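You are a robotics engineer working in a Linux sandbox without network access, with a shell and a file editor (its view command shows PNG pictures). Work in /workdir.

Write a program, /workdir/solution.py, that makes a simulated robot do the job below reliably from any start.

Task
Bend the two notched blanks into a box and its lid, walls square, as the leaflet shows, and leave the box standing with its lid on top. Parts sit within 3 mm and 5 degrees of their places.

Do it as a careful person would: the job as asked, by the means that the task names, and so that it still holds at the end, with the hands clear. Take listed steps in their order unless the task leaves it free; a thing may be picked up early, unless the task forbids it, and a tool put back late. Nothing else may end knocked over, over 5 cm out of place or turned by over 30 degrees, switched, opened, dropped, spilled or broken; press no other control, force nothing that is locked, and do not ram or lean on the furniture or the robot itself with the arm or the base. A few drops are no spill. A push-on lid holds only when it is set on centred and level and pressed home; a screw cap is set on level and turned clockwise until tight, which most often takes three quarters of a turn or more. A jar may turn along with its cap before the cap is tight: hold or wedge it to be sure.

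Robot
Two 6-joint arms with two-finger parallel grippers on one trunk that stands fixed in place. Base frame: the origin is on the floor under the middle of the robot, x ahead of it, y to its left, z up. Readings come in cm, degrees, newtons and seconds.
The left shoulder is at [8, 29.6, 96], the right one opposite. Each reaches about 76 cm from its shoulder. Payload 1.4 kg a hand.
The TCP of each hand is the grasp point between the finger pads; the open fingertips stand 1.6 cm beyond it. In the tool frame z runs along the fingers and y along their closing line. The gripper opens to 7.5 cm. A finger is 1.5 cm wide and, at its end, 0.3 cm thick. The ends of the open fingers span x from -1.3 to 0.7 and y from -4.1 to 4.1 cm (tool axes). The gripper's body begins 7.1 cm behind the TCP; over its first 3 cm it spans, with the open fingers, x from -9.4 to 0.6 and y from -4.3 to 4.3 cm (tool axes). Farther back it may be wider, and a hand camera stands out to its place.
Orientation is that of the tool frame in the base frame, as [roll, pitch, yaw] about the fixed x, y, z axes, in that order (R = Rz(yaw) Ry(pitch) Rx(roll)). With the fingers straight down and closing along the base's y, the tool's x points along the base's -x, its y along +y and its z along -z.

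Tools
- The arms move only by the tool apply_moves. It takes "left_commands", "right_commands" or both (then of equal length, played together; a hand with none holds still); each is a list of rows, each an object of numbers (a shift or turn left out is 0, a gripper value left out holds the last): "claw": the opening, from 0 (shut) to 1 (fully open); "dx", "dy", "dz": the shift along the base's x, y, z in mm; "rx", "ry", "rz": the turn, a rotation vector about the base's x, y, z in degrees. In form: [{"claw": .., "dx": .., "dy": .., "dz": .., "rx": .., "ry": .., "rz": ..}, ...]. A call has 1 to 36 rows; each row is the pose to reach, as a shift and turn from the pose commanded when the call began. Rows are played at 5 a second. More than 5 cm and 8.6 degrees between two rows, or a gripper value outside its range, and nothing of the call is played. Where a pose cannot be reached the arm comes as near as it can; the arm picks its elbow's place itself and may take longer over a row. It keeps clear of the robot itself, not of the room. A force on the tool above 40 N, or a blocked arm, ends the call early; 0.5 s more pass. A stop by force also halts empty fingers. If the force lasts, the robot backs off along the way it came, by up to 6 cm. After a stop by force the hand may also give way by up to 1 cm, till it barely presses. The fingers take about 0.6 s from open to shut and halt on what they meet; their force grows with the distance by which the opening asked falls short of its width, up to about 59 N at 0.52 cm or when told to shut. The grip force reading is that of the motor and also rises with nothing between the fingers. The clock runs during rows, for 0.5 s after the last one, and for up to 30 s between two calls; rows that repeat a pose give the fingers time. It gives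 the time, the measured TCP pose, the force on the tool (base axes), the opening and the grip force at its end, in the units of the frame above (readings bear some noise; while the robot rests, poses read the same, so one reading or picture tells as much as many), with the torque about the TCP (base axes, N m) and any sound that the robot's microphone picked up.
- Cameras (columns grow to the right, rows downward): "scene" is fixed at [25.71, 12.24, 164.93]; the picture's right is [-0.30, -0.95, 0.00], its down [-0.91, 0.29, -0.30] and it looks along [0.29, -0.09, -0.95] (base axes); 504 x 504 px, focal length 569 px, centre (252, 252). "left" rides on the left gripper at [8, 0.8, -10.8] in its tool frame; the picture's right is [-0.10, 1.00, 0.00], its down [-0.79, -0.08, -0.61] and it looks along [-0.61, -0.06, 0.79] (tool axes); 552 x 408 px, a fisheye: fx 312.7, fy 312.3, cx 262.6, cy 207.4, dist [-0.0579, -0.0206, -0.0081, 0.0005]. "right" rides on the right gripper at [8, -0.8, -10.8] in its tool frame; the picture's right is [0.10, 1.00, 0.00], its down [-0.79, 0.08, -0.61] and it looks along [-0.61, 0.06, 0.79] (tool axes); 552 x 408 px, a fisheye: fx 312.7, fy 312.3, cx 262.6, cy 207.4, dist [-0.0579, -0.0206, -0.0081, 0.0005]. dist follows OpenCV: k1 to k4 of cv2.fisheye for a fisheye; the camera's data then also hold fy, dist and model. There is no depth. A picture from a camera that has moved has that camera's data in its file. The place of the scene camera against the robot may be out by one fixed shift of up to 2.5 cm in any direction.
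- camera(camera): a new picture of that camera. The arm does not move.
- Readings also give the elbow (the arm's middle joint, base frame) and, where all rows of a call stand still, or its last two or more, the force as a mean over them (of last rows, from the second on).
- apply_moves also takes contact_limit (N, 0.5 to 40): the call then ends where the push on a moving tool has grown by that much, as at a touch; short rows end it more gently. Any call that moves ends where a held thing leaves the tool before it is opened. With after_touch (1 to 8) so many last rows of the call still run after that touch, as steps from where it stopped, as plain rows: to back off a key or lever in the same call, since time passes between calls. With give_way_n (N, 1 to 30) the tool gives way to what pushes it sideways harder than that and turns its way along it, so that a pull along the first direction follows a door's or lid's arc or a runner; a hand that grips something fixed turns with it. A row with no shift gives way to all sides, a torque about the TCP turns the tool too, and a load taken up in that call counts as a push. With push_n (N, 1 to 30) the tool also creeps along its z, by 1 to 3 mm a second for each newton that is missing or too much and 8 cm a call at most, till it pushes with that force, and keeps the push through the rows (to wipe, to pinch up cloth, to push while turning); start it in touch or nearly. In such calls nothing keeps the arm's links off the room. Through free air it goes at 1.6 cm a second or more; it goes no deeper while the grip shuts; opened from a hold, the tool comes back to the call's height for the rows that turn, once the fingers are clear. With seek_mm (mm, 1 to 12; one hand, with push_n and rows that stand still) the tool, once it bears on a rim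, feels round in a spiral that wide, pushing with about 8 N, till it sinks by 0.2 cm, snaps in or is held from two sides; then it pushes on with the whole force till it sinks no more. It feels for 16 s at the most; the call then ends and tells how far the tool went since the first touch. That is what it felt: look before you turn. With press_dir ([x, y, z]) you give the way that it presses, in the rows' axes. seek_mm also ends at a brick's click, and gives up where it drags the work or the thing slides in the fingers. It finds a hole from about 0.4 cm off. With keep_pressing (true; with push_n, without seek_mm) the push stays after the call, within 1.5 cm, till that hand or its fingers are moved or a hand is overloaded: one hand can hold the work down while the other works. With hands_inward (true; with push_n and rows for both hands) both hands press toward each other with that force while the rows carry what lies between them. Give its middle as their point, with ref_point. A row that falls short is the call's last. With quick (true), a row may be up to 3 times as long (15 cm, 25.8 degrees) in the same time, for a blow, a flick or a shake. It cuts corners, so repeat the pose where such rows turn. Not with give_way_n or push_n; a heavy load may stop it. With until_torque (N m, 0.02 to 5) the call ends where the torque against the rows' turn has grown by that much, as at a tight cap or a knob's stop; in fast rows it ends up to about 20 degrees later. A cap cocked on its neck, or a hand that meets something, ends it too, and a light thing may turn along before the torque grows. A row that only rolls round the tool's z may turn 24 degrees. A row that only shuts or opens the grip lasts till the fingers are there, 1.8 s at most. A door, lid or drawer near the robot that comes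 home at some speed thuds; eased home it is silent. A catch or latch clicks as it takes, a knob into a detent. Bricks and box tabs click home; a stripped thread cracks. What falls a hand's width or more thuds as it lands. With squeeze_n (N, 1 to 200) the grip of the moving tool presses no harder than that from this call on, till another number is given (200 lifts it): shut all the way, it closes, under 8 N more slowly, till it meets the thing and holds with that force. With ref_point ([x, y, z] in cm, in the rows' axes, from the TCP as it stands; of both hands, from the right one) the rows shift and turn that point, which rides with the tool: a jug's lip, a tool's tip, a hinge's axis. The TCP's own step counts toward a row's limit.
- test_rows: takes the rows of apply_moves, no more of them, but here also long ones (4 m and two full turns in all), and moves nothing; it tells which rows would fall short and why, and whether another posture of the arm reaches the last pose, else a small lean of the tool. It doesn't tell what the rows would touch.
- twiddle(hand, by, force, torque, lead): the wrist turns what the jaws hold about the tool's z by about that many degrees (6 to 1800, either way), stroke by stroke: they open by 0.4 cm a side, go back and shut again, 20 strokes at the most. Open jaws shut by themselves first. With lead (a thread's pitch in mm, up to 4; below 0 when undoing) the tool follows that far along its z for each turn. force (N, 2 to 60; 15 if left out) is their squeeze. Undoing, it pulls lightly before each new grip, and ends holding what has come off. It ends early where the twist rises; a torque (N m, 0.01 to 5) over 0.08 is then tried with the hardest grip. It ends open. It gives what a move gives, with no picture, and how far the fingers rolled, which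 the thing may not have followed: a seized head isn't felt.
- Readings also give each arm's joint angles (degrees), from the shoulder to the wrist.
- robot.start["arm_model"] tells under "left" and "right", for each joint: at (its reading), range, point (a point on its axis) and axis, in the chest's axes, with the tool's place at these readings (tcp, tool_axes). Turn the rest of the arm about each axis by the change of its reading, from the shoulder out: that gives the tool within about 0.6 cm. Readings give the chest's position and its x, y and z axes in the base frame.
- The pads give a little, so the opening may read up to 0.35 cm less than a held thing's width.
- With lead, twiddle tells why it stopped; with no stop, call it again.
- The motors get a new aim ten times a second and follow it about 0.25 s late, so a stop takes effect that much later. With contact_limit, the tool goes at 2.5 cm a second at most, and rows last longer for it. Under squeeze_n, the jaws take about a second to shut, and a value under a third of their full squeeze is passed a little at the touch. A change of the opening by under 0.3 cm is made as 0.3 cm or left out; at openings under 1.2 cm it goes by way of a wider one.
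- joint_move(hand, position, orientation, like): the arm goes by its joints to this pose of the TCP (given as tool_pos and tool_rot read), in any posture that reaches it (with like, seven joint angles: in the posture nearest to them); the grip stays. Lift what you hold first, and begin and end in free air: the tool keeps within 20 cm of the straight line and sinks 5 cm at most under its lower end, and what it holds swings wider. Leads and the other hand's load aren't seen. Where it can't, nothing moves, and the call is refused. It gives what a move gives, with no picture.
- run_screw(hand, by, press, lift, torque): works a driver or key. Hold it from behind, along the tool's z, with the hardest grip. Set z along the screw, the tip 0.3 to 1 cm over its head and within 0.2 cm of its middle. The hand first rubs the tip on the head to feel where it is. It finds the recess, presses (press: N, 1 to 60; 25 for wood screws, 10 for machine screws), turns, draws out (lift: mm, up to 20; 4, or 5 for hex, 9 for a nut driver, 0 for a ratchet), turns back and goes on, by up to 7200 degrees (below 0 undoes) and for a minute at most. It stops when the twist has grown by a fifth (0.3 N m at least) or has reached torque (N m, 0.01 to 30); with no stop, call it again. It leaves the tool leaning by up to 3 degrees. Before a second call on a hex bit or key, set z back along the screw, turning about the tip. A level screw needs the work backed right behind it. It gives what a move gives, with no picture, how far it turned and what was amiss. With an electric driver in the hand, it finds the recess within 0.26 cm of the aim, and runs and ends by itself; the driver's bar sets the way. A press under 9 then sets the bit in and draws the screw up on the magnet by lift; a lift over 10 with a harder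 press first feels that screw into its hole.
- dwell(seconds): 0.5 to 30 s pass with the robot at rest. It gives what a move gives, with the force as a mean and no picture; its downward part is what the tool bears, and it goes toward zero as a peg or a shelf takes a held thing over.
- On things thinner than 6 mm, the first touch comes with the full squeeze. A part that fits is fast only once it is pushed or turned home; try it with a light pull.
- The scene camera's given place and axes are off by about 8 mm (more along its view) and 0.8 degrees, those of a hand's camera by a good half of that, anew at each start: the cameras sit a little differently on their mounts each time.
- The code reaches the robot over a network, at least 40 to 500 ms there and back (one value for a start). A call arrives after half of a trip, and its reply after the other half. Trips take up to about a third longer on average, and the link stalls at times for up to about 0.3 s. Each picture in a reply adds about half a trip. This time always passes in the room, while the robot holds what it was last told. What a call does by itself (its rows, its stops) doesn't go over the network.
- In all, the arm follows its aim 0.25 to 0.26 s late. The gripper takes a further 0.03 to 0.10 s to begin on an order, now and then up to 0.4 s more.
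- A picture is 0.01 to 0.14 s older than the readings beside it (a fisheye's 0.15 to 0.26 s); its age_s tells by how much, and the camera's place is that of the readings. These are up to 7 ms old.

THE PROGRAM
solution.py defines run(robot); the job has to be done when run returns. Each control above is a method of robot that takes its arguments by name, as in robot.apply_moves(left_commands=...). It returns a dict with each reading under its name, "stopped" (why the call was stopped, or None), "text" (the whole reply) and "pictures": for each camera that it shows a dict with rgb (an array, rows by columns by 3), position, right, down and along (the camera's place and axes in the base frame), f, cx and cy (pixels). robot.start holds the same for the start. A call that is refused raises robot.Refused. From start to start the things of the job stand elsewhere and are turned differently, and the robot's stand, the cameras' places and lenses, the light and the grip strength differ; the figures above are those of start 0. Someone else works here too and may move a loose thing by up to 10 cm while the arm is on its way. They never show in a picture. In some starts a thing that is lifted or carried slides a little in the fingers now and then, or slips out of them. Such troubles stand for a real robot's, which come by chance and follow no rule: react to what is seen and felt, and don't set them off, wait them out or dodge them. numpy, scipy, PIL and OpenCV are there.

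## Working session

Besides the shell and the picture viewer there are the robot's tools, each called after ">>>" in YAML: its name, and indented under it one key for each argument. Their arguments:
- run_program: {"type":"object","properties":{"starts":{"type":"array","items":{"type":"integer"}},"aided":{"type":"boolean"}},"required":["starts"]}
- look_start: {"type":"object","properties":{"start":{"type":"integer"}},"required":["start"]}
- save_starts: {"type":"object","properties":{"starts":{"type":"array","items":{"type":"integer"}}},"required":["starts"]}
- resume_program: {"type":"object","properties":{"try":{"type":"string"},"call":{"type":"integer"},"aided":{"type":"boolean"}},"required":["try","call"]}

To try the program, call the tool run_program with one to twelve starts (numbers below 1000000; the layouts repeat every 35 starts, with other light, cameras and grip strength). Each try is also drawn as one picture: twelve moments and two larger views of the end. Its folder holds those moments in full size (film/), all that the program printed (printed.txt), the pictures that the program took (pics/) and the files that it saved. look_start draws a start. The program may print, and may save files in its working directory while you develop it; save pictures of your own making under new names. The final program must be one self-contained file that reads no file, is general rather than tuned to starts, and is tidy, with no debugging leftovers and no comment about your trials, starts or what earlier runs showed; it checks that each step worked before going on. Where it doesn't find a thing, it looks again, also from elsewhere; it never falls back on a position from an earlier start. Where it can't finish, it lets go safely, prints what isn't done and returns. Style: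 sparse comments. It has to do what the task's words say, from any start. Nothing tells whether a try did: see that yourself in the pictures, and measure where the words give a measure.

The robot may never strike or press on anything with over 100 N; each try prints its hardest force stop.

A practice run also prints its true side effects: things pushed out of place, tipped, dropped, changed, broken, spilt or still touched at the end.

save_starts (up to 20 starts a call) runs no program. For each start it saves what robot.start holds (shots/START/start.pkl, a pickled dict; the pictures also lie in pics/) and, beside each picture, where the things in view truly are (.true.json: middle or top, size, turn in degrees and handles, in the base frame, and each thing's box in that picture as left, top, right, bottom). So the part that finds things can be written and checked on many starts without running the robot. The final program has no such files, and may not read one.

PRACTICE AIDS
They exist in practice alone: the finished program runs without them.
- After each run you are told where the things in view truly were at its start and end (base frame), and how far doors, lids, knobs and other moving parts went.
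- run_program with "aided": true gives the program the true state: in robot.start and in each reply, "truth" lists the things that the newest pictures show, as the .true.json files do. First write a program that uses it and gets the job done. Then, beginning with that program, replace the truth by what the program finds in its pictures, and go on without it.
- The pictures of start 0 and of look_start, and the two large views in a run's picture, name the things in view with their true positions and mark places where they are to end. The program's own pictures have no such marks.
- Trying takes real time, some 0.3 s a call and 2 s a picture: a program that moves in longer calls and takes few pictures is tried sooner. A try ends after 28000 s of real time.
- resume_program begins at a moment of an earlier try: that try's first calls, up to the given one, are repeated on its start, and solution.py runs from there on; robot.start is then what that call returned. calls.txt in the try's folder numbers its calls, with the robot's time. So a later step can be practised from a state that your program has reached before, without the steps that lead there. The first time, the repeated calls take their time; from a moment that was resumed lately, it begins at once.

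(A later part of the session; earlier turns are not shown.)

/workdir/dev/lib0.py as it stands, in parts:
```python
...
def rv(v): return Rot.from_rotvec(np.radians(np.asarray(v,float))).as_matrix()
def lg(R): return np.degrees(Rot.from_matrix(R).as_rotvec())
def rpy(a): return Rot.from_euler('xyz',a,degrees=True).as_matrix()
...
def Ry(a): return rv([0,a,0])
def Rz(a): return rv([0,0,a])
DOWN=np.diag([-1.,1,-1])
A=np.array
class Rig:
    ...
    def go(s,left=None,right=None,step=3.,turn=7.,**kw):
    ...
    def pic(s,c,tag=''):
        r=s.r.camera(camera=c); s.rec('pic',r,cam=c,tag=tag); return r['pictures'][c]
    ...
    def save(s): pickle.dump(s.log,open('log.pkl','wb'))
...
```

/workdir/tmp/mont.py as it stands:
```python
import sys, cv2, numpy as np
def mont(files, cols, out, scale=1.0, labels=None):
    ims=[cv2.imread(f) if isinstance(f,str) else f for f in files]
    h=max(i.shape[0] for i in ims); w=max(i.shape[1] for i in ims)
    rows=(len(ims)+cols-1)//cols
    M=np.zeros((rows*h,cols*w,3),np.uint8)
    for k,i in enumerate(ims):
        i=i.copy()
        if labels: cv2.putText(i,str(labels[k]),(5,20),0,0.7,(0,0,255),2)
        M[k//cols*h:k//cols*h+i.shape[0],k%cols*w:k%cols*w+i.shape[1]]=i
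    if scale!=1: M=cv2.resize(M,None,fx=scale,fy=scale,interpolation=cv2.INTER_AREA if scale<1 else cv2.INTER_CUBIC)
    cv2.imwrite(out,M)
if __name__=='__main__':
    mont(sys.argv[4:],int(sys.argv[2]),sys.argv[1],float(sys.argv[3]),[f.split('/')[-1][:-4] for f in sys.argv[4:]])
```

>>> run_program:
  starts: [14]
  aided: true

```text
start 14: the program ran to its end; ended at 42 s after 32 calls; force stops 0; side effects: none; picture: runs/006_start14/film.png
truly, at the start (base frame, cm): wide box blank middle [47.8, 14.6, 80.4], turned -32.0 degrees; narrow lid blank middle [45.9, -8.8, 79.0], turned 33.0 degrees; second end box flap middle [40.4, 19.3, 80.4], turned to 0.0 degrees (shut 0.0, open 90.0); first long box flap middle [45.5, 10.8, 80.4], turned to 0.0 degrees (shut 0.0, open 90.0); square steel offcut middle [41.6, -49.7, 76.2], turned 174.0 degrees; square steel offcut middle [41.3, -52.2, 76.1], turned 104.0 degrees; box forming block middle [47.8, 14.6, 78.2], turned -32.0 degrees; second long box flap middle [50.2, 18.4, 80.4], turned to 0.0 degrees (shut 0.0, open 90.0); square steel offcut middle [41.5, -55.4, 76.3], turned 118.0 degrees; square steel offcut middle [44.7, -51.1, 76.2], turned 148.0 degrees; square steel offcut middle [47.9, -49.0, 76.3], turned 160.0 degrees; square steel offcut middle [40.5, -59.7, 76.1], turned 143.0 degrees; square steel offcut middle [46.5, -53.5, 76.0], turned 111.0 degrees; square steel offcut middle [44.8, -59.1, 76.3], turned 154.0 degrees; square steel offcut middle [49.7, -50.8, 76.2], turned 137.0 degrees; first end box flap middle [55.3, 9.9, 80.4], turned to 0.0 degrees (shut 0.0, open 90.0)
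truly, at the end (base frame, cm): wide box blank middle [47.8, 14.6, 80.4], turned -32.0 degrees; narrow lid blank middle [45.9, -8.8, 79.0], turned 33.0 degrees; second end box flap middle [40.4, 19.3, 80.4], turned to 0.0 degrees (shut 0.0, open 90.0); first long box flap middle [45.5, 10.8, 80.4], turned to 0.0 degrees (shut 0.0, open 90.0); box forming block middle [47.8, 14.6, 78.2], turned -32.0 degrees; second long box flap middle [50.2, 18.4, 80.4], turned to 0.0 degrees (shut 0.0, open 90.0); second long lid flap middle [43.7, -5.5, 79.0], turned to 0.0 degrees (shut 0.0, open 90.0); second end lid flap middle [38.9, -13.4, 79.0], turned to 0.0 degrees (shut 0.0, open 90.0); lid forming block middle [45.9, -8.8, 77.5], turned 33.0 degrees; first long lid flap middle [48.1, -12.2, 79.0], turned to 0.0 degrees (shut 0.0, open 90.0); first end box flap middle [55.3, 9.9, 80.4], turned to 0.0 degrees (shut 0.0, open 90.0); first end lid flap middle [52.9, -4.3, 79.0], turned to 0.0 degrees (shut 0.0, open 90.0); small tapping hammer middle [48.6, -22.7, 76.9], turned -170.0 degrees; tin box leaflet middle [73.8, 5.2, 99.0], turned -88.0 degrees; timber baulk middle [73.4, -2.8, 80.5], turned 92.0 degrees
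truly, parts that move: second end box flap turns from 0 (shut) to 90 (open) degrees: 0 at the start, 0 to 0 on the way, 0 at the end; first long box flap turns from 0 (shut) to 90 (open) degrees: 0 at the start, 0 to 0 on the way, 0 at the end; second long box flap turns from 0 (shut) to 90 (open) degrees: 0 at the start, 0 to 0 on the way, 0 at the end; first end box flap turns from 0 (shut) to 90 (open) degrees: 0 at the start, 0 to 0 on the way, 0 at the end; second long lid flap turns from 0 (shut) to 90 (open) degrees: 0 at the start, 0 to 0 on the way, 0 at the end; first end lid flap turns from 0 (shut) to 90 (open) degrees: 0 at the start, 0 to 0 on the way, 0 at the end; second end lid flap turns from 0 (shut) to 90 (open) degrees: 0 at the start, 0 to 0 on the way, 0 at the end; first long lid flap turns from 0 (shut) to 90 (open) degrees: 0 at the start, 0 to 0 on the way, 0 at the end
 l p [39.69 15.35 99.63] e [-8.11  0.75  1.23] [ 0.2 -0.4  0. ] F [-3.6  1.5 -1.5] g 7.51 0.1
 l p [39.8  15.51 91.75] e [-8.    0.91  1.35] [ 0.2 -0.6  0.2] F [ 1.7 -0.5  0.3] g 7.51 0.0
 l p [39.73 15.59 91.61] e [-8.07  0.99  1.21] [-0.13 -0.39  0.4 ] F [ 1.2 -0.7  1.2] g 7.51 0.0
 l p [39.71 15.58 85.8 ] e [-8.09  0.98  1.4 ] [-0.09 -0.53  0.4 ] F [-0.5  0.   1.5] g 7.51 0.1
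 l p [39.8  15.46 85.65] e [-8.    0.86  1.25] [-0.64 -0.31 -0.27] F [-4.   1.5 -0.6] g 7.51 0.1
 l p [39.69 15.64 85.51] e [-8.11  1.04  1.11] [-0.05 -0.08  0.2 ] F [ 1.5 -0.8 -0.4] g 7.51 0.0
 l p [39.69 15.51 85.59] e [-8.11  0.91  1.19] [ 0.21 -0.6   0.2 ] F [-3.2 -0.1 -0.7] g 7.51 0.1
 l p [39.71 15.44 85.63] e [-8.09  0.84  1.23] [-0.64 -0.07 -0.6 ] F [0.4 0.  0.7] g 7.51 0.0
 l p [39.69 15.6  87.47] e [-8.11  1.    1.07] [ 0.7 -0.  -0.4] F [ 2.  -1.1  0.1] g 7.51 0.0
 l p [39.65 15.56 87.51] e [-8.15  0.96  1.11] [-0.2  -0.04  0.5 ] F [ 2.2 -1.4 -0.6] g 7.51 0.0
 r p [38.03 -8.17 99.02] e [ 0.03 -0.17  0.02] [-0.4   0.39 -0.48] F [-0.4 -1.  -0.5] g 7.51 0.1
 r p [ 35.86  -5.01 102.96] e [-0.14 -0.01 -0.04] [0.06 0.46 0.54] F [3.2 0.  1.1] g 7.51 0.1
```

```bash
cd /workdir; python3 - <<'E'
import pickle,sys
sys.path.insert(0,'tmp')
from mont import mont
L=pickle.load(open('runs/006_start14/log.pkl','rb'))
print(L[2]['r']['text'])
seen=set()
for e in L:
    for t in e['r'].get('truth',[]):
        if t['name'] not in seen and 'offcut' not in t['name'] and 'flap' not in t['name']: seen.add(t['name']); print(t)
ims=[e['r']['pictures'][e['cam']]['rgb'][...,::-1].copy() for e in L if e['kind']=='pic']
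mont([ims[i] for i in (2,4,5,6,7,9,11,12,14)],3,'tmp/m.png',1)
E
```

```text
time_s: 3.1
left_tool_pos: [39.69, 15.35, 99.63]
left_tool_rot: [179.8, 0.4, 180.0]
left_force: [-3.6, 1.5, -1.5]
left_moment: [0.02, 0.01, 0.04]
left_finger_gap: 7.51
left_finger_force: 0.1
left_joint angles: [21.2, 32.0, 0.0, 59.6, 88.1, 90.3, 21.2]
left_elbow: [20.92, 24.21, 118.39]
left hand out of reach, approached as far as the arm can: row 5 (row 5: joint 4 at its end (1 is at the shoulder); short by 2.8 cm and 0.0 degrees)
right_tool_pos: [29.92, -39.99, 101.09]
right_tool_rot: [-179.8, 0.0, -179.8]
right_force: [-1.3, 0.5, -2.1]
right_moment: [0.0, -0.04, 0.02]
right_finger_gap: 7.51
right_finger_force: 0.1
right_joint angles: [-19.3, 6.4, 0.0, 90.9, 82.7, 90.2, -19.5]
right_elbow: [10.6, -31.61, 122.21]
left joints allow a turn about the tool's z of: [140.0, -100.0]
chest position: [-0.0, 0.0, 95.99]
chest axes: [[1.0, 0.0, 0.0], [0.0, 1.0, 0.0], [0.0, 0.0, 1.0]]
{'name': 'wide box blank', 'centre': [47.8, 14.6, 80.4], 'size': [14.0, 5.4, 0.1], 'yaw': -32.0, 'tilt': 180, 'foot_top_z': [80.4, 80.5]}
{'name': 'narrow lid blank', 'centre': [45.9, -8.8, 79.0], 'size': [14.4, 5.8, 0.1], 'yaw': 33.0, 'tilt': 180, 'foot_top_z': [79.0, 79.1]}
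{'name': 'box forming block', 'centre': [47.8, 14.6, 78.2], 'size': [13.8, 5.2, 4.4], 'yaw': -32.0, 'tilt': 0, 'foot_top_z': [76.0, 80.4]}
{'name': 'lid forming block', 'centre': [45.9, -8.8, 77.5], 'size': [14.3, 5.7, 3.0], 'yaw': 33.0, 'tilt': 0, 'foot_top_z': [76.0, 79.0]}
{'name': 'small tapping hammer', 'centre': [48.6, -22.7, 76.9], 'size': [21.0, 7.5, 1.9], 'yaw': -170.0, 'tilt': 0, 'foot_top_z': [75.9, 77.9]}
{'name': 'tin box leaflet', 'centre': [73.8, 5.2, 99.0], 'size': [42.0, 16.5, 27.9], 'yaw': -88.0, 'tilt': 0, 'foot_top_z': [85.0, 112.9]}
{'name': 'timber baulk', 'centre': [73.4, -2.8, 80.5], 'size': [76.0, 19.5, 9.0], 'yaw': 92.0, 'tilt': 0, 'foot_top_z': [76.0, 85.0]}
{'name': 'lid', 'centre': [68.6, -34.6, 91.2], 'size': [4.7, 4.7, 1.6], 'yaw': 96.0, 'tilt': 89, 'foot_top_z': [88.6, 93.8]}
```

View /workdir/tmp/m.png

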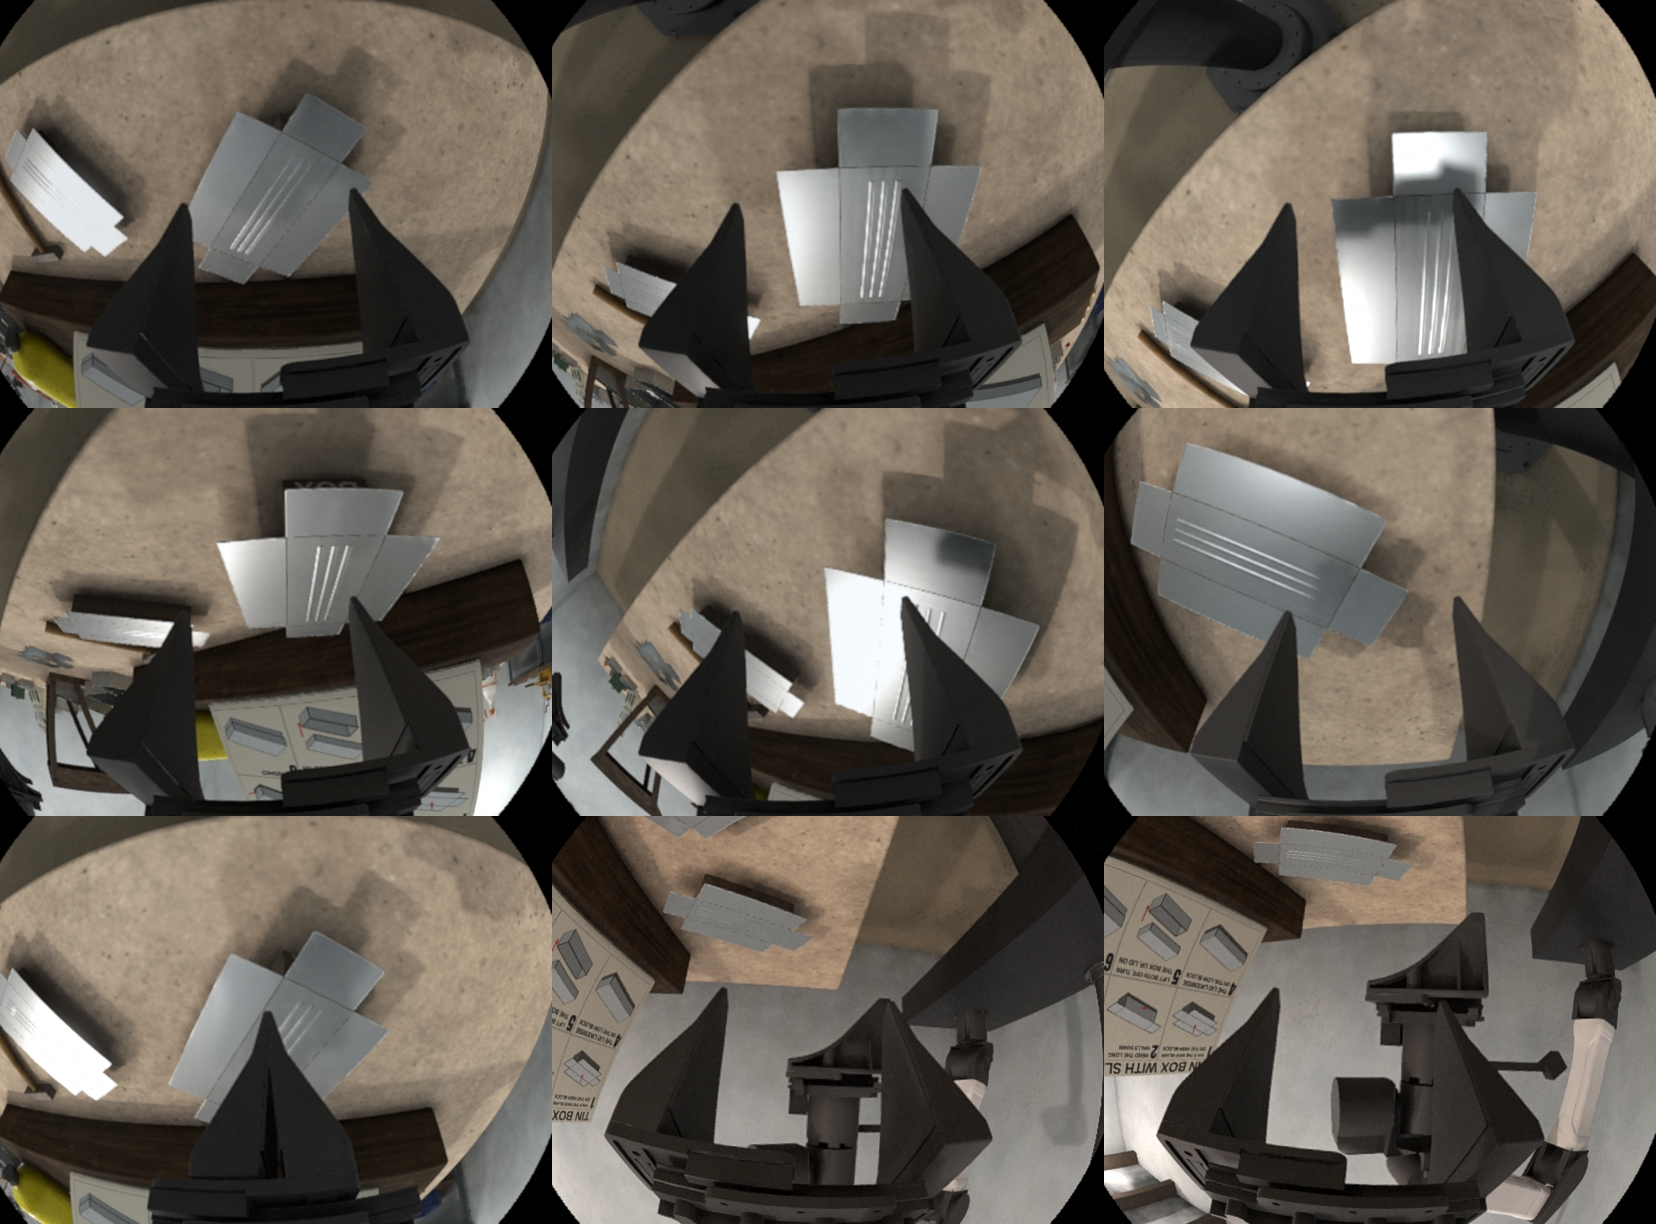

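```bash
cd /workdir; cat > dev/vis0.py <<'E'
import numpy as np, cv2, pickle, sys
sys.path.insert(0,'/workdir/dev'); sys.path.insert(0,'/workdir/tmp')
from lib0 import *
from mont import mont
from scipy.ndimage import map_coordinates, gaussian_filter
from scipy.optimize import least_squares
def camR(p): 
    R=np.stack([p['right'],p['down'],p['along']],1); u,_,vt=np.linalg.svd(R); return u@vt
def lens(p,Q):
    x,y,z=Q[...,0],Q[...,1],Q[...,2]
    if p.get('model')=='fisheye':
        r=np.hypot(x,y)+1e-12; t=np.arctan2(r,z); k=p['dist']; t2=t*t
        s=t*(1+t2*(k[0]+t2*(k[1]+t2*(k[2]+t2*k[3]))))/r
    else: s=1/z
    return np.stack([p['cx']+p['f']*s*x,p['cy']+p.get('fy',p['f'])*s*y],-1)
def proj(p,P): return lens(p,(np.asarray(P,float)-p['position'])@camR(p))
def cross(a,b,w):
    return A([[a+w,b],[a,b],[a,b+w],[-a,b+w],[-a,b],[-a-w,b],[-a-w,-b],[-a,-b],[-a,-b-w],[a,-b-w],[a,-b],[a+w,-b]])
def samples(poly,ds=.25):
    P=[];T=[]
    for a,b in zip(poly,np.roll(poly,-1,0)):
        L=np.linalg.norm(b-a); n=int(L/ds)
        for t in (np.arange(n)+.5)/n: P.append(a+(b-a)*t); T.append((b-a)/L)
    return np.c_[P,np.zeros(len(P))],np.c_[T,np.zeros(len(P))]
E
python3 - <<'E'
import sys; sys.path.insert(0,'dev')
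from vis0 import *
for s in (0,1,2,3,14,18,49):
    d=pickle.load(open(f'shots/{s}/start.pkl','rb'))
    for h in('left','right'):
        p=d['pictures'][h]; R=rpy(d[h+'_tool_rot']); t=A(d[h+'_tool_pos'])
        print(s,h,(p['position']-t)@R,p['along']@R,p['right']@R,p['f'],p['cx'],p['cy'],p['rgb'].shape)
L=pickle.load(open('runs/006_start14/log.pkl','rb'))
ims=[]
P,T=samples(cross(7,2.7,3.6)); W=P@Rz(-32).T+[47.8,14.6,80.45]
for e in L:
    if e['kind']=='pic' and e['cam']=='left':
        p=e['r']['pictures']['left']; im=p['rgb'][...,::-1].copy(); st=e['state']
        R=rpy(st['left_tool_rot']); t=A(st['left_tool_pos']); g=st['left_finger_gap']/2
        for u in proj(p,W): cv2.circle(im,tuple(np.round(u).astype(int)),0,(0,0,255),-1)
        for u in proj(p,A([[x,y,1.6] for x in(-1.3,0,.7) for y in(-g,g)])@R.T+t): cv2.circle(im,tuple(np.round(u).astype(int)),1,(0,255,0),-1)
        ims.append(im)
mont([ims[i] for i in(0,3,4,5,8,10)],3,'tmp/m.png',1)
E
```

```text
0 left [  7.87   0.82 -10.76] [-0.61 -0.06  0.79] [-0.1  1.   0. ] 312.7 262.6 207.4 (408, 552, 3)
0 right [  7.89  -0.82 -10.75] [-0.61  0.06  0.79] [0.1 1.  0. ] 312.7 262.6 207.4 (408, 552, 3)
1 left [  8.01   0.7  -10.77] [-0.61 -0.06  0.79] [-0.1  1.  -0. ] 312.7 262.6 207.4 (408, 552, 3)
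1 right [  8.07  -0.8  -10.73] [-0.61  0.06  0.79] [ 0.1  1.  -0. ] 312.7 262.6 207.4 (408, 552, 3)
2 left [  7.97   0.84 -10.67] [-0.61 -0.06  0.79] [-0.1   0.99 -0.  ] 312.7 262.6 207.4 (408, 552, 3)
2 right [  7.97  -0.71 -10.75] [-0.61  0.06  0.79] [ 0.1  1.  -0. ] 312.7 262.6 207.4 (408, 552, 3)
3 left [  7.93   0.88 -10.73] [-0.61 -0.06  0.79] [-0.1  1.   0. ] 312.7 262.6 207.4 (408, 552, 3)
3 right [  7.91  -0.75 -10.74] [-0.61  0.06  0.79] [0.1  0.99 0.  ] 312.7 262.6 207.4 (408, 552, 3)
14 left [  7.95   0.9  -10.74] [-0.61 -0.06  0.79] [-0.1  1.   0. ] 312.7 262.6 207.4 (408, 552, 3)
14 right [  7.9   -0.75 -10.73] [-0.61  0.06  0.79] [ 0.1  1.  -0. ] 312.7 262.6 207.4 (408, 552, 3)
18 left [  8.09   0.86 -10.76] [-0.61 -0.06  0.79] [-0.1  1.  -0. ] 312.7 262.6 207.4 (408, 552, 3)
18 right [  7.98  -0.69 -10.71] [-0.61  0.06  0.79] [ 0.1  1.  -0. ] 312.7 262.6 207.4 (408, 552, 3)
49 left [  8.11   0.69 -10.76] [-0.61 -0.06  0.79] [-0.1  1.   0. ] 312.7 262.6 207.4 (408, 552, 3)
49 right [  8.08  -0.77 -10.72] [-0.61  0.06  0.79] [ 0.1  1.  -0. ] 312.7 262.6 207.4 (408, 552, 3)
```

View /workdir/tmp/m.png

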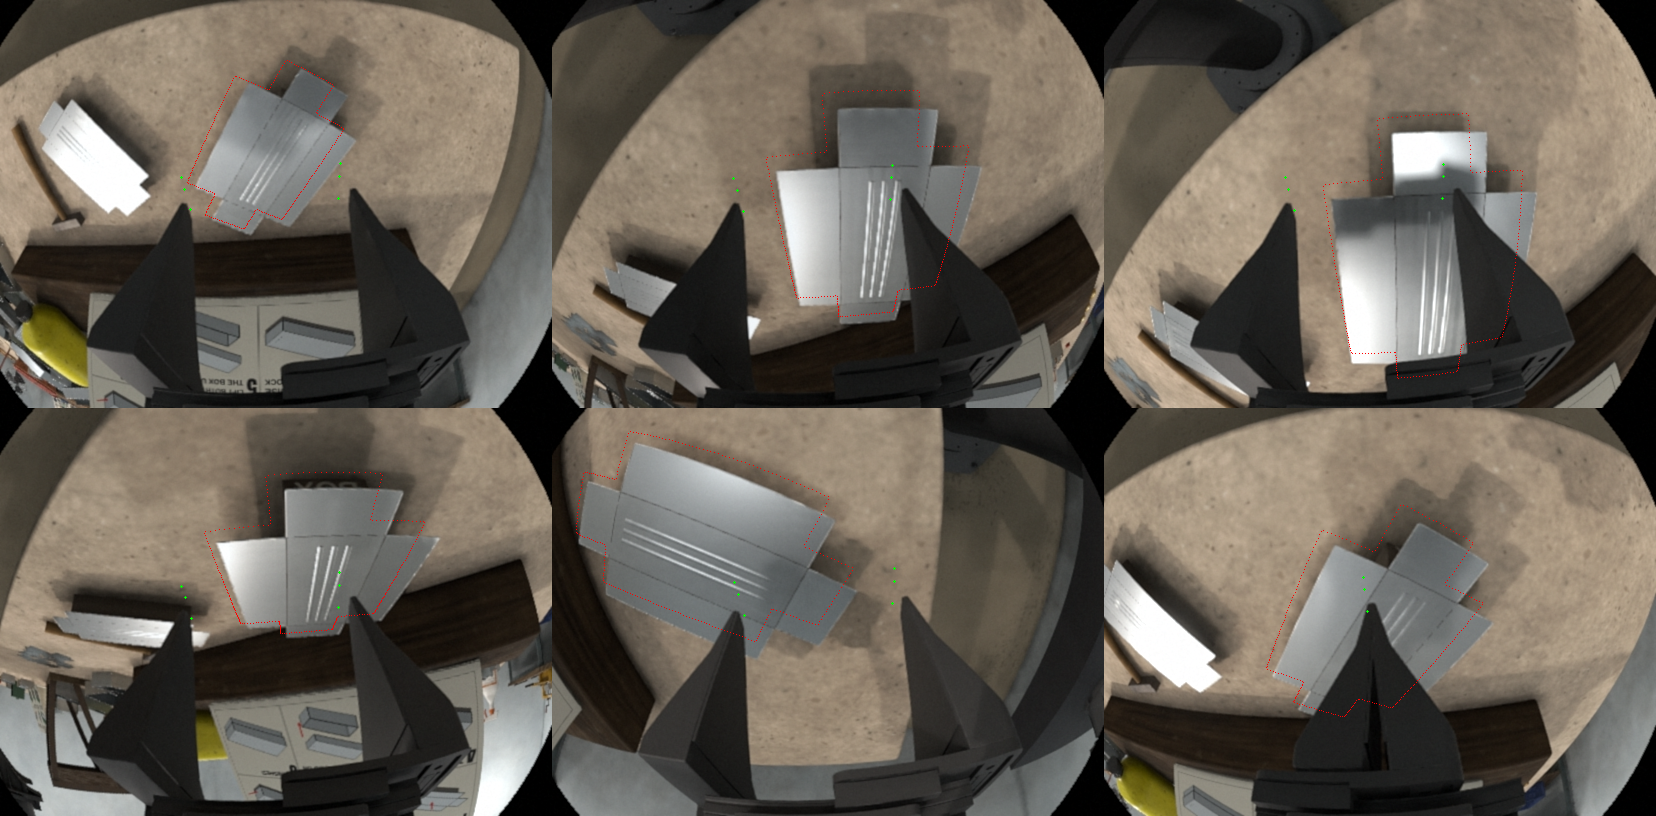

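```bash
cd /workdir; cat >> dev/vis0.py <<'E'
def prep(p):
    im=np.log(p['rgb'].astype('f4')+8)
    lum=cv2.GaussianBlur(im.mean(2),(0,0),.6); ch=cv2.GaussianBlur(im[...,2]-im[...,0],(0,0),1.0)
    return lum,ch
def pnp(p,P,T,R,t,reach=(25,14,8,4,3,2,2)):
    lum,ch=prep(p); H,W=lum.shape
    for rr in reach:
        for it in range(2):
            Q=P@R.T+t; u=lens(p,Q); d=lens(p,Q+.01*T@R.T)-u; d/=np.linalg.norm(d,axis=1)[:,None]; n=np.c_[-d[:,1],d[:,0]]
            s=np.arange(-rr-1,rr+1.01,.5); X=u[:,None]+n[:,None]*s[None,:,None]
            L=map_coordinates(lum,[X[...,1],X[...,0]],order=1,mode='nearest'); C=map_coordinates(ch,[X[...,1],X[...,0]],order=1,mode='nearest')
            gl=(L[:,2:]-L[:,:-2]); gc=(C[:,2:]-C[:,:-2]); s=s[1:-1]
            E=np.exp(L); ge=np.abs(E[:,2:]-E[:,:-2])
            ok=(L.min(1)>np.log(60)) if rr<=4 else L[:,len(s)//2]>np.log(60)
            ok&=(u[:,0]>3)&(u[:,0]<W-4)&(u[:,1]>3)&(u[:,1]<H-4)
            G=-gc if rr>4 else ge
            k=np.clip(G.argmax(1),1,len(s)-2); i=np.arange(len(k)); a,b,c=G[i,k-1],G[i,k],G[i,k+1]
            off=s[k]+.5*np.clip(.5*(a-c)/(a-2*b+c-1e-9),-1,1)
            ok&=b>(.015 if rr>4 else 3)
            m=(u+n*off[:,None])[ok]
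            f=lambda x:((lens(p,P[ok]@(rv(x[:3])@R).T+t+x[3:])-m)*n[ok]).sum(1)
            r=least_squares(f,np.zeros(6),loss='cauchy',f_scale=max(.3,rr/5)); R=rv(r.x[:3])@R; t=t+r.x[3:]
    return R,t,np.median(np.abs(r.fun)),ok.sum()
E
cat > tmp/a1.py <<'E'
import sys; sys.path.insert(0,'dev')
from vis0 import *
L=pickle.load(open('runs/006_start14/log.pkl','rb'))
ims=[]
P,T=samples(cross(7,2.7,3.6)); Rb=Rz(-32); tb=A([47.8,14.6,80.45])
for e in L:
    if e['kind']=='pic' and e['cam']=='left':
        p=e['r']['pictures']['left']; im=p['rgb'][...,::-1].copy(); st=e['state']
        Rt=rpy(st['left_tool_rot']); tt=A(st['left_tool_pos']); C=camR(p)
        D=rv([-2.5,2.3,0])
        R,t,res,n=pnp(p,P,T,D@C.T@Rb,D@C.T@(tb-p['position']))
        Ct=Rb@R.T; ct=tb-Ct@t
        print(n,round(res,2),'tool',(ct-p['position'])@Rt,lg(Ct@C.T)@Rt,'base',ct-p['position'],lg(Ct@C.T))
        for u in lens(p,P@R.T+t): cv2.circle(im,tuple(np.round(u).astype(int)),0,(0,0,255),-1)
        ims.append(im)
mont([ims[i] for i in(0,3,4,5,8,10)],3,'tmp/m.png',1)
E
python3 tmp/a1.py
```

```text
240 0.19 tool [ 1.   -0.24  1.2 ] [ 2.34 -0.73 -1.28] base [-0.99 -0.24 -1.21] [-2.35 -0.74  1.26]
162 0.29 tool [ 0.9  -0.47  1.06] [ 1.88 -0.45 -1.5 ] base [-0.89 -0.47 -1.07] [-1.9  -0.46  1.48]
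199 0.22 tool [ 0.98 -0.37  1.26] [ 1.71 -1.48 -1.56] base [-1.02  0.2  -1.26] [-2.24 -0.36  1.54]
162 0.24 tool [ 0.99 -0.71  1.05] [ 0.66 -1.3  -1.67] base [-1.2  -0.09 -1.06] [-1.26 -0.76  1.65]
155 0.18 tool [ 0.9  -0.79  1.58] [ 0.84 -1.97 -2.23] base [-1.59  0.06 -1.19] [-1.09 -1.62  2.39]
131 0.27 tool [ 0.78 -0.62  0.86] [ 0.76 -1.16 -0.69] base [-0.54 -0.4  -1.14] [-1.46 -0.45  0.22]
161 0.18 tool [ 0.92 -0.51  1.44] [ 0.19 -2.54 -0.23] base [-1.38 -0.51 -1.01] [-1.27 -1.68  1.45]
156 0.22 tool [ 0.87 -0.91  1.21] [ 1.09 -0.74 -1.96] base [-0.96  0.08 -1.45] [-1.65 -0.54  1.59]
233 0.32 tool [ 0.47 -0.26  0.28] [ 0.39  2.62 -1.22] base [ 0.26 -0.47 -0.29] [-2.63 -0.38  1.22]
211 0.15 tool [ 1.02 -0.77  1.55] [-0.2  -2.52 -1.57] base [-0.94  0.85 -1.55] [-2.45 -0.65  1.57]
183 0.19 tool [ 1.11 -0.78  1.27] [ 0.88 -1.28 -1.57] base [-1.12 -0.77 -1.27] [-0.89 -1.27  1.57]
```

```bash
cd /workdir; cat > dev/e2.py <<'E'
def run(robot):
    g=Rig(robot)
    g.go(left=[([34,32,96],Ry(8)@DOWN)],right=[([34,-28,96],Ry(8)@DOWN)])
    for c in (1,.5,.2,0):
        g.go(left=[g.cmd['left']+(c,)]*4,right=[g.cmd['right']+(c,)]*4)
        g.pic('left'); g.pic('right')
    g.go(left=[([36,6,92],DOWN,1)])
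    for R,p in [(Rz(90)@Ry(-50)@DOWN,[36,-3,94]),(Rz(80)@Ry(-50)@DOWN,[33,-3,91])]:
        g.go(right=[(p,R,1)]); g.pic('right')
    g.go(left=[([36,8,92],Rz(90)@DOWN,1)]); g.pic('right')
    g.go(left=[([36,8,92],Rz(90)@DOWN,0)]*4); g.pic('right')
    g.save()
E
cat dev/lib0.py dev/e2.py > solution.py
```

```text
(no output)
```

>>> run_program:
  starts: [0,1,2,3,5,9]

```text
start 0: the program ran to its end; ended at 29 s after 22 calls; force stops 0; side effects: none; picture: runs/007_start0/film.png
truly, at the start (base frame, cm): 
truly, at the end (base frame, cm):

start 1: the program ran to its end; ended at 28 s after 22 calls; force stops 0; side effects: none; picture: runs/007_start1/film.png
truly, at the start (base frame, cm): 
truly, at the end (base frame, cm):

start 2: the program ran to its end; ended at 25 s after 22 calls; force stops 0; side effects: none; picture: runs/007_start2/film.png
truly, at the start (base frame, cm): 
truly, at the end (base frame, cm):

start 3: the program ran to its end; ended at 22 s after 22 calls; force stops 0; side effects: none; picture: runs/007_start3/film.png
truly, at the start (base frame, cm): 
truly, at the end (base frame, cm):

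start 5: the program ran to its end; ended at 21 s after 22 calls; force stops 0; side effects: none; picture: runs/007_start5/film.png
truly, at the start (base frame, cm): 
truly, at the end (base frame, cm):

start 9: the program ran to its end; ended at 22 s after 22 calls; force stops 0; side effects: none; picture: runs/007_start9/film.png
truly, at the start (base frame, cm): 
truly, at the end (base frame, cm):
```

```bash
cd /workdir; python3 - <<'E'
import sys; sys.path.insert(0,'dev')
from vis0 import *
L=pickle.load(open('runs/007_start0/log.pkl','rb'))
ims=[(255*(e['r']['pictures'][e['cam']]['rgb'][...,::-1]/255.)**.6).astype('u1') for e in L if e['kind']=='pic']
print([e['state']['left_finger_gap'] for e in L if e['kind']=='pic'])
mont([ims[i] for i in (0,2,6,8,9,10)],3,'tmp/m.png',1.15)
E
```

```text
[7.49, 7.49, 3.8, 3.8, 1.48, 1.48, 0.0, 0.0, 7.49, 7.49, 7.49, 0.0]
```

View /workdir/tmp/m.png

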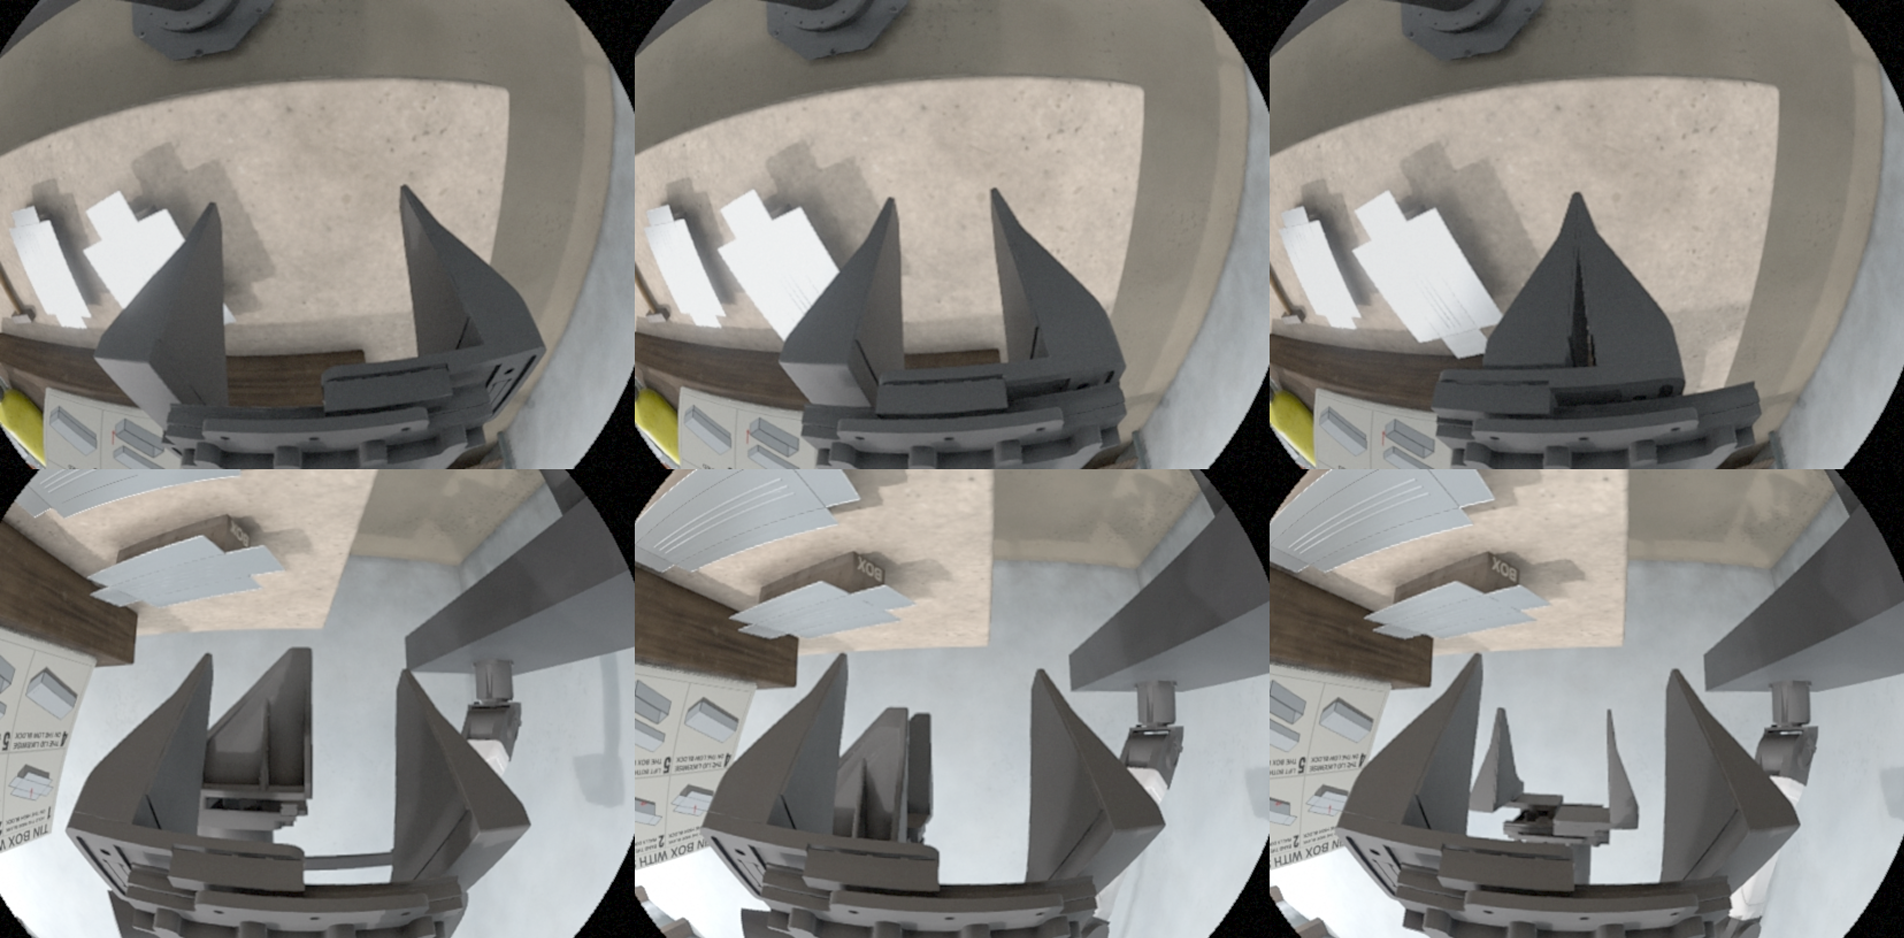

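```bash
cd /workdir; cat > tmp/fing.py <<'E'
import sys; sys.path.insert(0,'dev')
from vis0 import *
import glob
from scipy.sparse import lil_matrix
cams=[]
def entry(p,st,h):
    R=rpy(st[h+'_tool_rot']); t=A(st[h+'_tool_pos'])
    return dict(p=p,g=st[h+'_finger_gap'],L=cv2.GaussianBlur(p['rgb'].astype('f4').mean(2),(0,0),.5)),R.T@camR(p),(p['position']-t)@R
for f in sorted(glob.glob('runs/007_*/log.pkl')):
    L=[e for e in pickle.load(open(f,'rb')) if e['kind']=='pic'][:8]
    for h in('left','right'):
        E=[entry(e['r']['pictures'][h],e['state'],h) for e in L if e['cam']==h]
        cams.append(dict(im=[e[0] for e in E],C=E[0][1],c=E[0][2],x=np.zeros(6),h=h))
for f in sorted(glob.glob('shots/*/start.pkl')):
    d=pickle.load(open(f,'rb'))
    if int(f.split('/')[1]) in(0,1,2,3,5,9): continue
    for h in('left','right'):
        e=entry(d['pictures'][h],d,h); cams.append(dict(im=[e[0]],C=e[1],c=e[2],x=np.zeros(6),h=h))
ZK=A([1.5,.5,-.5,-1.5,-2.5,-3.5,-4.5,-5.5]); ZB=A([1.3,0,-1.5,-3.])
sh=np.r_[.6,0,1.6,[.2,.3,.45,.7,1.0,1.3,1.65,1.9],[-.9,-1.9,-3.2,-4.8],0,0]
def model(sh,g):
    P=[];T=[];N=[]
    zo=np.arange(1.3,-5.3,-.2); zb=np.arange(1.1,-3,-.2)
    for s in(-1,1):
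        fo=lambda z:np.c_[sh[0]+sh[1]*z,s*(g/2+np.interp(-z,-ZK,sh[3:11])),z]
        fb=lambda z:np.c_[np.interp(-z,-ZB,sh[11:15]),s*(g/2+sh[15]+sh[16]*z),z]
        P+=[fo(zo)];T+=[s*(fo(zo+.01)-fo(zo))]
        if g>3: P+=[fb(zb)];T+=[-s*(fb(zb+.01)-fb(zb))]
        P+=[A([[sh[0],s*(g/2+y),sh[2]] for y in(.07,.09,.11)])];T+=[A([[0,-.01,0]]*3)]
    return np.vstack(P),np.vstack(T)
def tocam(c,x,P): return (P-c['c']-x[3:])@(rv(x[:3])@c['C'])
def geo(c,x,im,sh):
    P,T=model(sh,im['g']); u=lens(im['p'],tocam(c,x,P)); d=lens(im['p'],tocam(c,x,P+T))-u; d/=np.linalg.norm(d,axis=1)[:,None]
    return u,np.c_[-d[:,1],d[:,0]]
def S(L,X): return map_coordinates(L,[X[...,1],X[...,0]],order=1,mode='nearest')
def coarse(c):
    im=c['im'][0]; best=(-9,)
    L=np.log(im['L']+5)
    for dz in np.arange(-1.5,1.51,.25):
        x=np.r_[0,0,0,c['C'][:,2]*dz]; u,n=geo(c,x,im,sh)
        for a in np.arange(-1.4,1.41,.1):
          for b in np.arange(-1.4,1.41,.1):
            x=np.r_[0,0,0,c['C']@[a,b,dz]]; u=lens(im['p'],tocam(c,x,P0))
            sc=np.minimum(S(L,u+3*n)-S(L,u-3*n),.8).mean()
            if sc>best[0]: best=(sc,x)
    c['x']=best[1]; c['sc']=best[0]
P0=model(sh,7.5)[0]
import os
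if os.path.exists('tmp/fc.pkl'):
    for c,(x,sc) in zip(cams,pickle.load(open('tmp/fc.pkl','rb'))): c['x']=x;c['sc']=sc
else:
    for c in cams: coarse(c)
    pickle.dump([(c['x'],c['sc']) for c in cams],open('tmp/fc.pkl','wb'))
print(np.round([c['sc'] for c in cams],1))
cams=[c for c in cams if c['sc']>.35]
for rr in(10,8,5,3,2,2):
    for c in cams:
        for im in c['im']:
            u,n=geo(c,c['x'],im,sh); s=np.arange(-rr-1,rr+1.01,.5); V=S(im['L'],u[:,None]+n[:,None]*s[None,:,None])
            G=V[:,2:]-V[:,:-2]; s=s[1:-1]; k=np.clip(G.argmax(1),1,len(s)-2); i=np.arange(len(k)); a,b,d=G[i,k-1],G[i,k],G[i,k+1]
            im['m']=u+n*(s[k]+.5*np.clip(.5*(a-d)/(a-2*b+d-1e-9),-1,1))[:,None]; im['n']=n; im['w']=(b>10)*1.
    def res(c,x,sh): return np.concatenate([((lens(im['p'],tocam(c,x,model(sh,im['g'])[0]))-im['m'])*im['n']).sum(1)*im['w']/.3 for im in c['im']])
    for it in range(4):
        ns=len(sh); H=np.eye(ns+6*len(cams))*1e-3; gv=np.zeros(len(H)); allr=[]
        for j,c in enumerate(cams):
            r=res(c,c['x'],sh); J=np.stack([(res(c,c['x'],sh+1e-4*e)-r)/1e-4 for e in np.eye(ns)]+[(res(c,c['x']+1e-4*e,sh)-r)/1e-4 for e in np.eye(6)],1)
            w=1/(1+(r/max(1.5,rr/1.5))**2)/5; ix=np.r_[:ns,ns+6*j:ns+6*j+6]
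            H[np.ix_(ix,ix)]+=J.T@(J*w[:,None]); gv[ix]+=J.T@(w*r); pr=1/A([.5]*6)**2
            H[ix[ns:],ix[ns:]]+=pr; gv[ix[ns:]]+=pr*c['x']; allr+=list(np.abs(r[r!=0]))
        d=-np.linalg.solve(H,gv); sh=sh+d[:ns]
        for j,c in enumerate(cams): c['x']=c['x']+d[ns+6*j:ns+6*j+6]
    print(rr,np.median(allr)*.3,sh)
X=A([c['x'] for c in cams]); print(X[:12]); print(X.mean(0),X.std(0))
print(repr(np.round(sh,3).tolist()))
ims=[]
for c,k in((cams[0],0),(cams[1],1),(cams[2],3)):
    im=c['im'][k]; I=cv2.resize(im['p']['rgb'][...,::-1],None,fx=2,fy=2,interpolation=cv2.INTER_CUBIC)
    for u in geo(c,c['x'],im,sh)[0]: cv2.circle(I,tuple(np.round(u*2+.5).astype(int)),1,(0,0,255),-1)
    ims.append(I[260:700,230:880].copy())
mont(ims,3,'tmp/m.png')
E
time python3 tmp/fing.py
```

```text
[0.6 0.7 0.7 0.6 0.6 0.4 0.7 0.6 0.7 0.7 0.6 0.6 0.6 0.7 0.6 0.5 0.5 0.5 0.6 0.6 0.4 0.6 0.5 0.6 0.6 0.6 0.3 0.4 0.6 0.5 0.4 0.5 0.5 0.6 0.6 0.6 0.5 0.5 0.6
 0.5 0.6 0.6 0.6 0.6 0.6 0.5 0.5 0.6 0.5 0.7 0.6 0.6 0.5 0.6 0.6 0.6 0.6 0.5 0.4 0.5 0.6 0.6 0.5 0.5 0.5 0.6 0.6 0.6 0.4 0.5 0.5 0.6 0.5 0.5 0.6 0.6 0.6 0.6
 0.6 0.6]
10 0.2594139271246915 [ 0.75 -0.01  1.16  0.13  0.33  0.5   0.68  1.07  1.47  1.88  2.24 -0.29 -1.75 -3.05 -4.23  0.01 -0.05]
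8 0.2069905663330027 [ 0.75 -0.01  1.23  0.13  0.35  0.51  0.69  1.09  1.5   1.91  2.29 -0.28 -1.77 -3.05 -4.32  0.01 -0.05]
5 0.200849959307908 [ 0.73 -0.01  1.23  0.15  0.36  0.51  0.7   1.1   1.51  1.92  2.29 -0.28 -1.77 -3.05 -4.3   0.01 -0.05]
3 0.16383017873861908 [ 0.67 -0.01  1.26  0.18  0.39  0.55  0.74  1.15  1.56  1.97  2.35 -0.26 -1.76 -3.04 -4.3   0.02 -0.05]
2 0.13397050149160208 [ 0.64 -0.    1.26  0.2   0.41  0.57  0.77  1.19  1.6   2.02  2.42 -0.25 -1.76 -3.04 -4.28  0.03 -0.05]
2 0.13027693737449095 [ 0.64 -0.    1.26  0.2   0.41  0.57  0.77  1.19  1.6   2.02  2.41 -0.26 -1.77 -3.04 -4.28  0.03 -0.05]
[[-0.27  0.08  0.46 -0.12 -0.27 -0.14]
 [-0.37 -0.43  0.32 -0.37 -0.1   0.2 ]
 [-0.14 -0.09 -0.07 -0.53 -0.16 -0.29]
 [-0.04 -0.04  0.05  0.37  0.05  0.01]
 [-0.24 -0.28 -0.56  0.62 -0.03 -1.2 ]
 [-0.07  0.55 -0.1   0.29  0.15 -0.22]
 [-0.2  -0.76 -0.26  0.45  0.03 -1.39]
 [ 0.03 -0.05  0.44 -0.33  0.32 -0.  ]
 [-0.56  0.04 -0.41 -0.22 -0.5  -0.46]
 [ 0.18  0.37  0.07  0.05 -0.12 -0.23]
 [ 0.13  0.27 -0.09  0.43  0.07 -0.25]
 [-0.56 -0.08  0.26 -0.28  0.31  1.19]]
[-0.1  -0.03 -0.01  0.   -0.06 -0.21] [0.26 0.27 0.26 0.41 0.27 0.5 ]
[0.637, -0.003, 1.261, 0.204, 0.409, 0.574, 0.769, 1.19, 1.605, 2.023, 2.415, -0.262, -1.77, -3.041, -4.283, 0.027, -0.046]
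real	1m3.202s
user	1m3.048s
sys	0m0.288s
```

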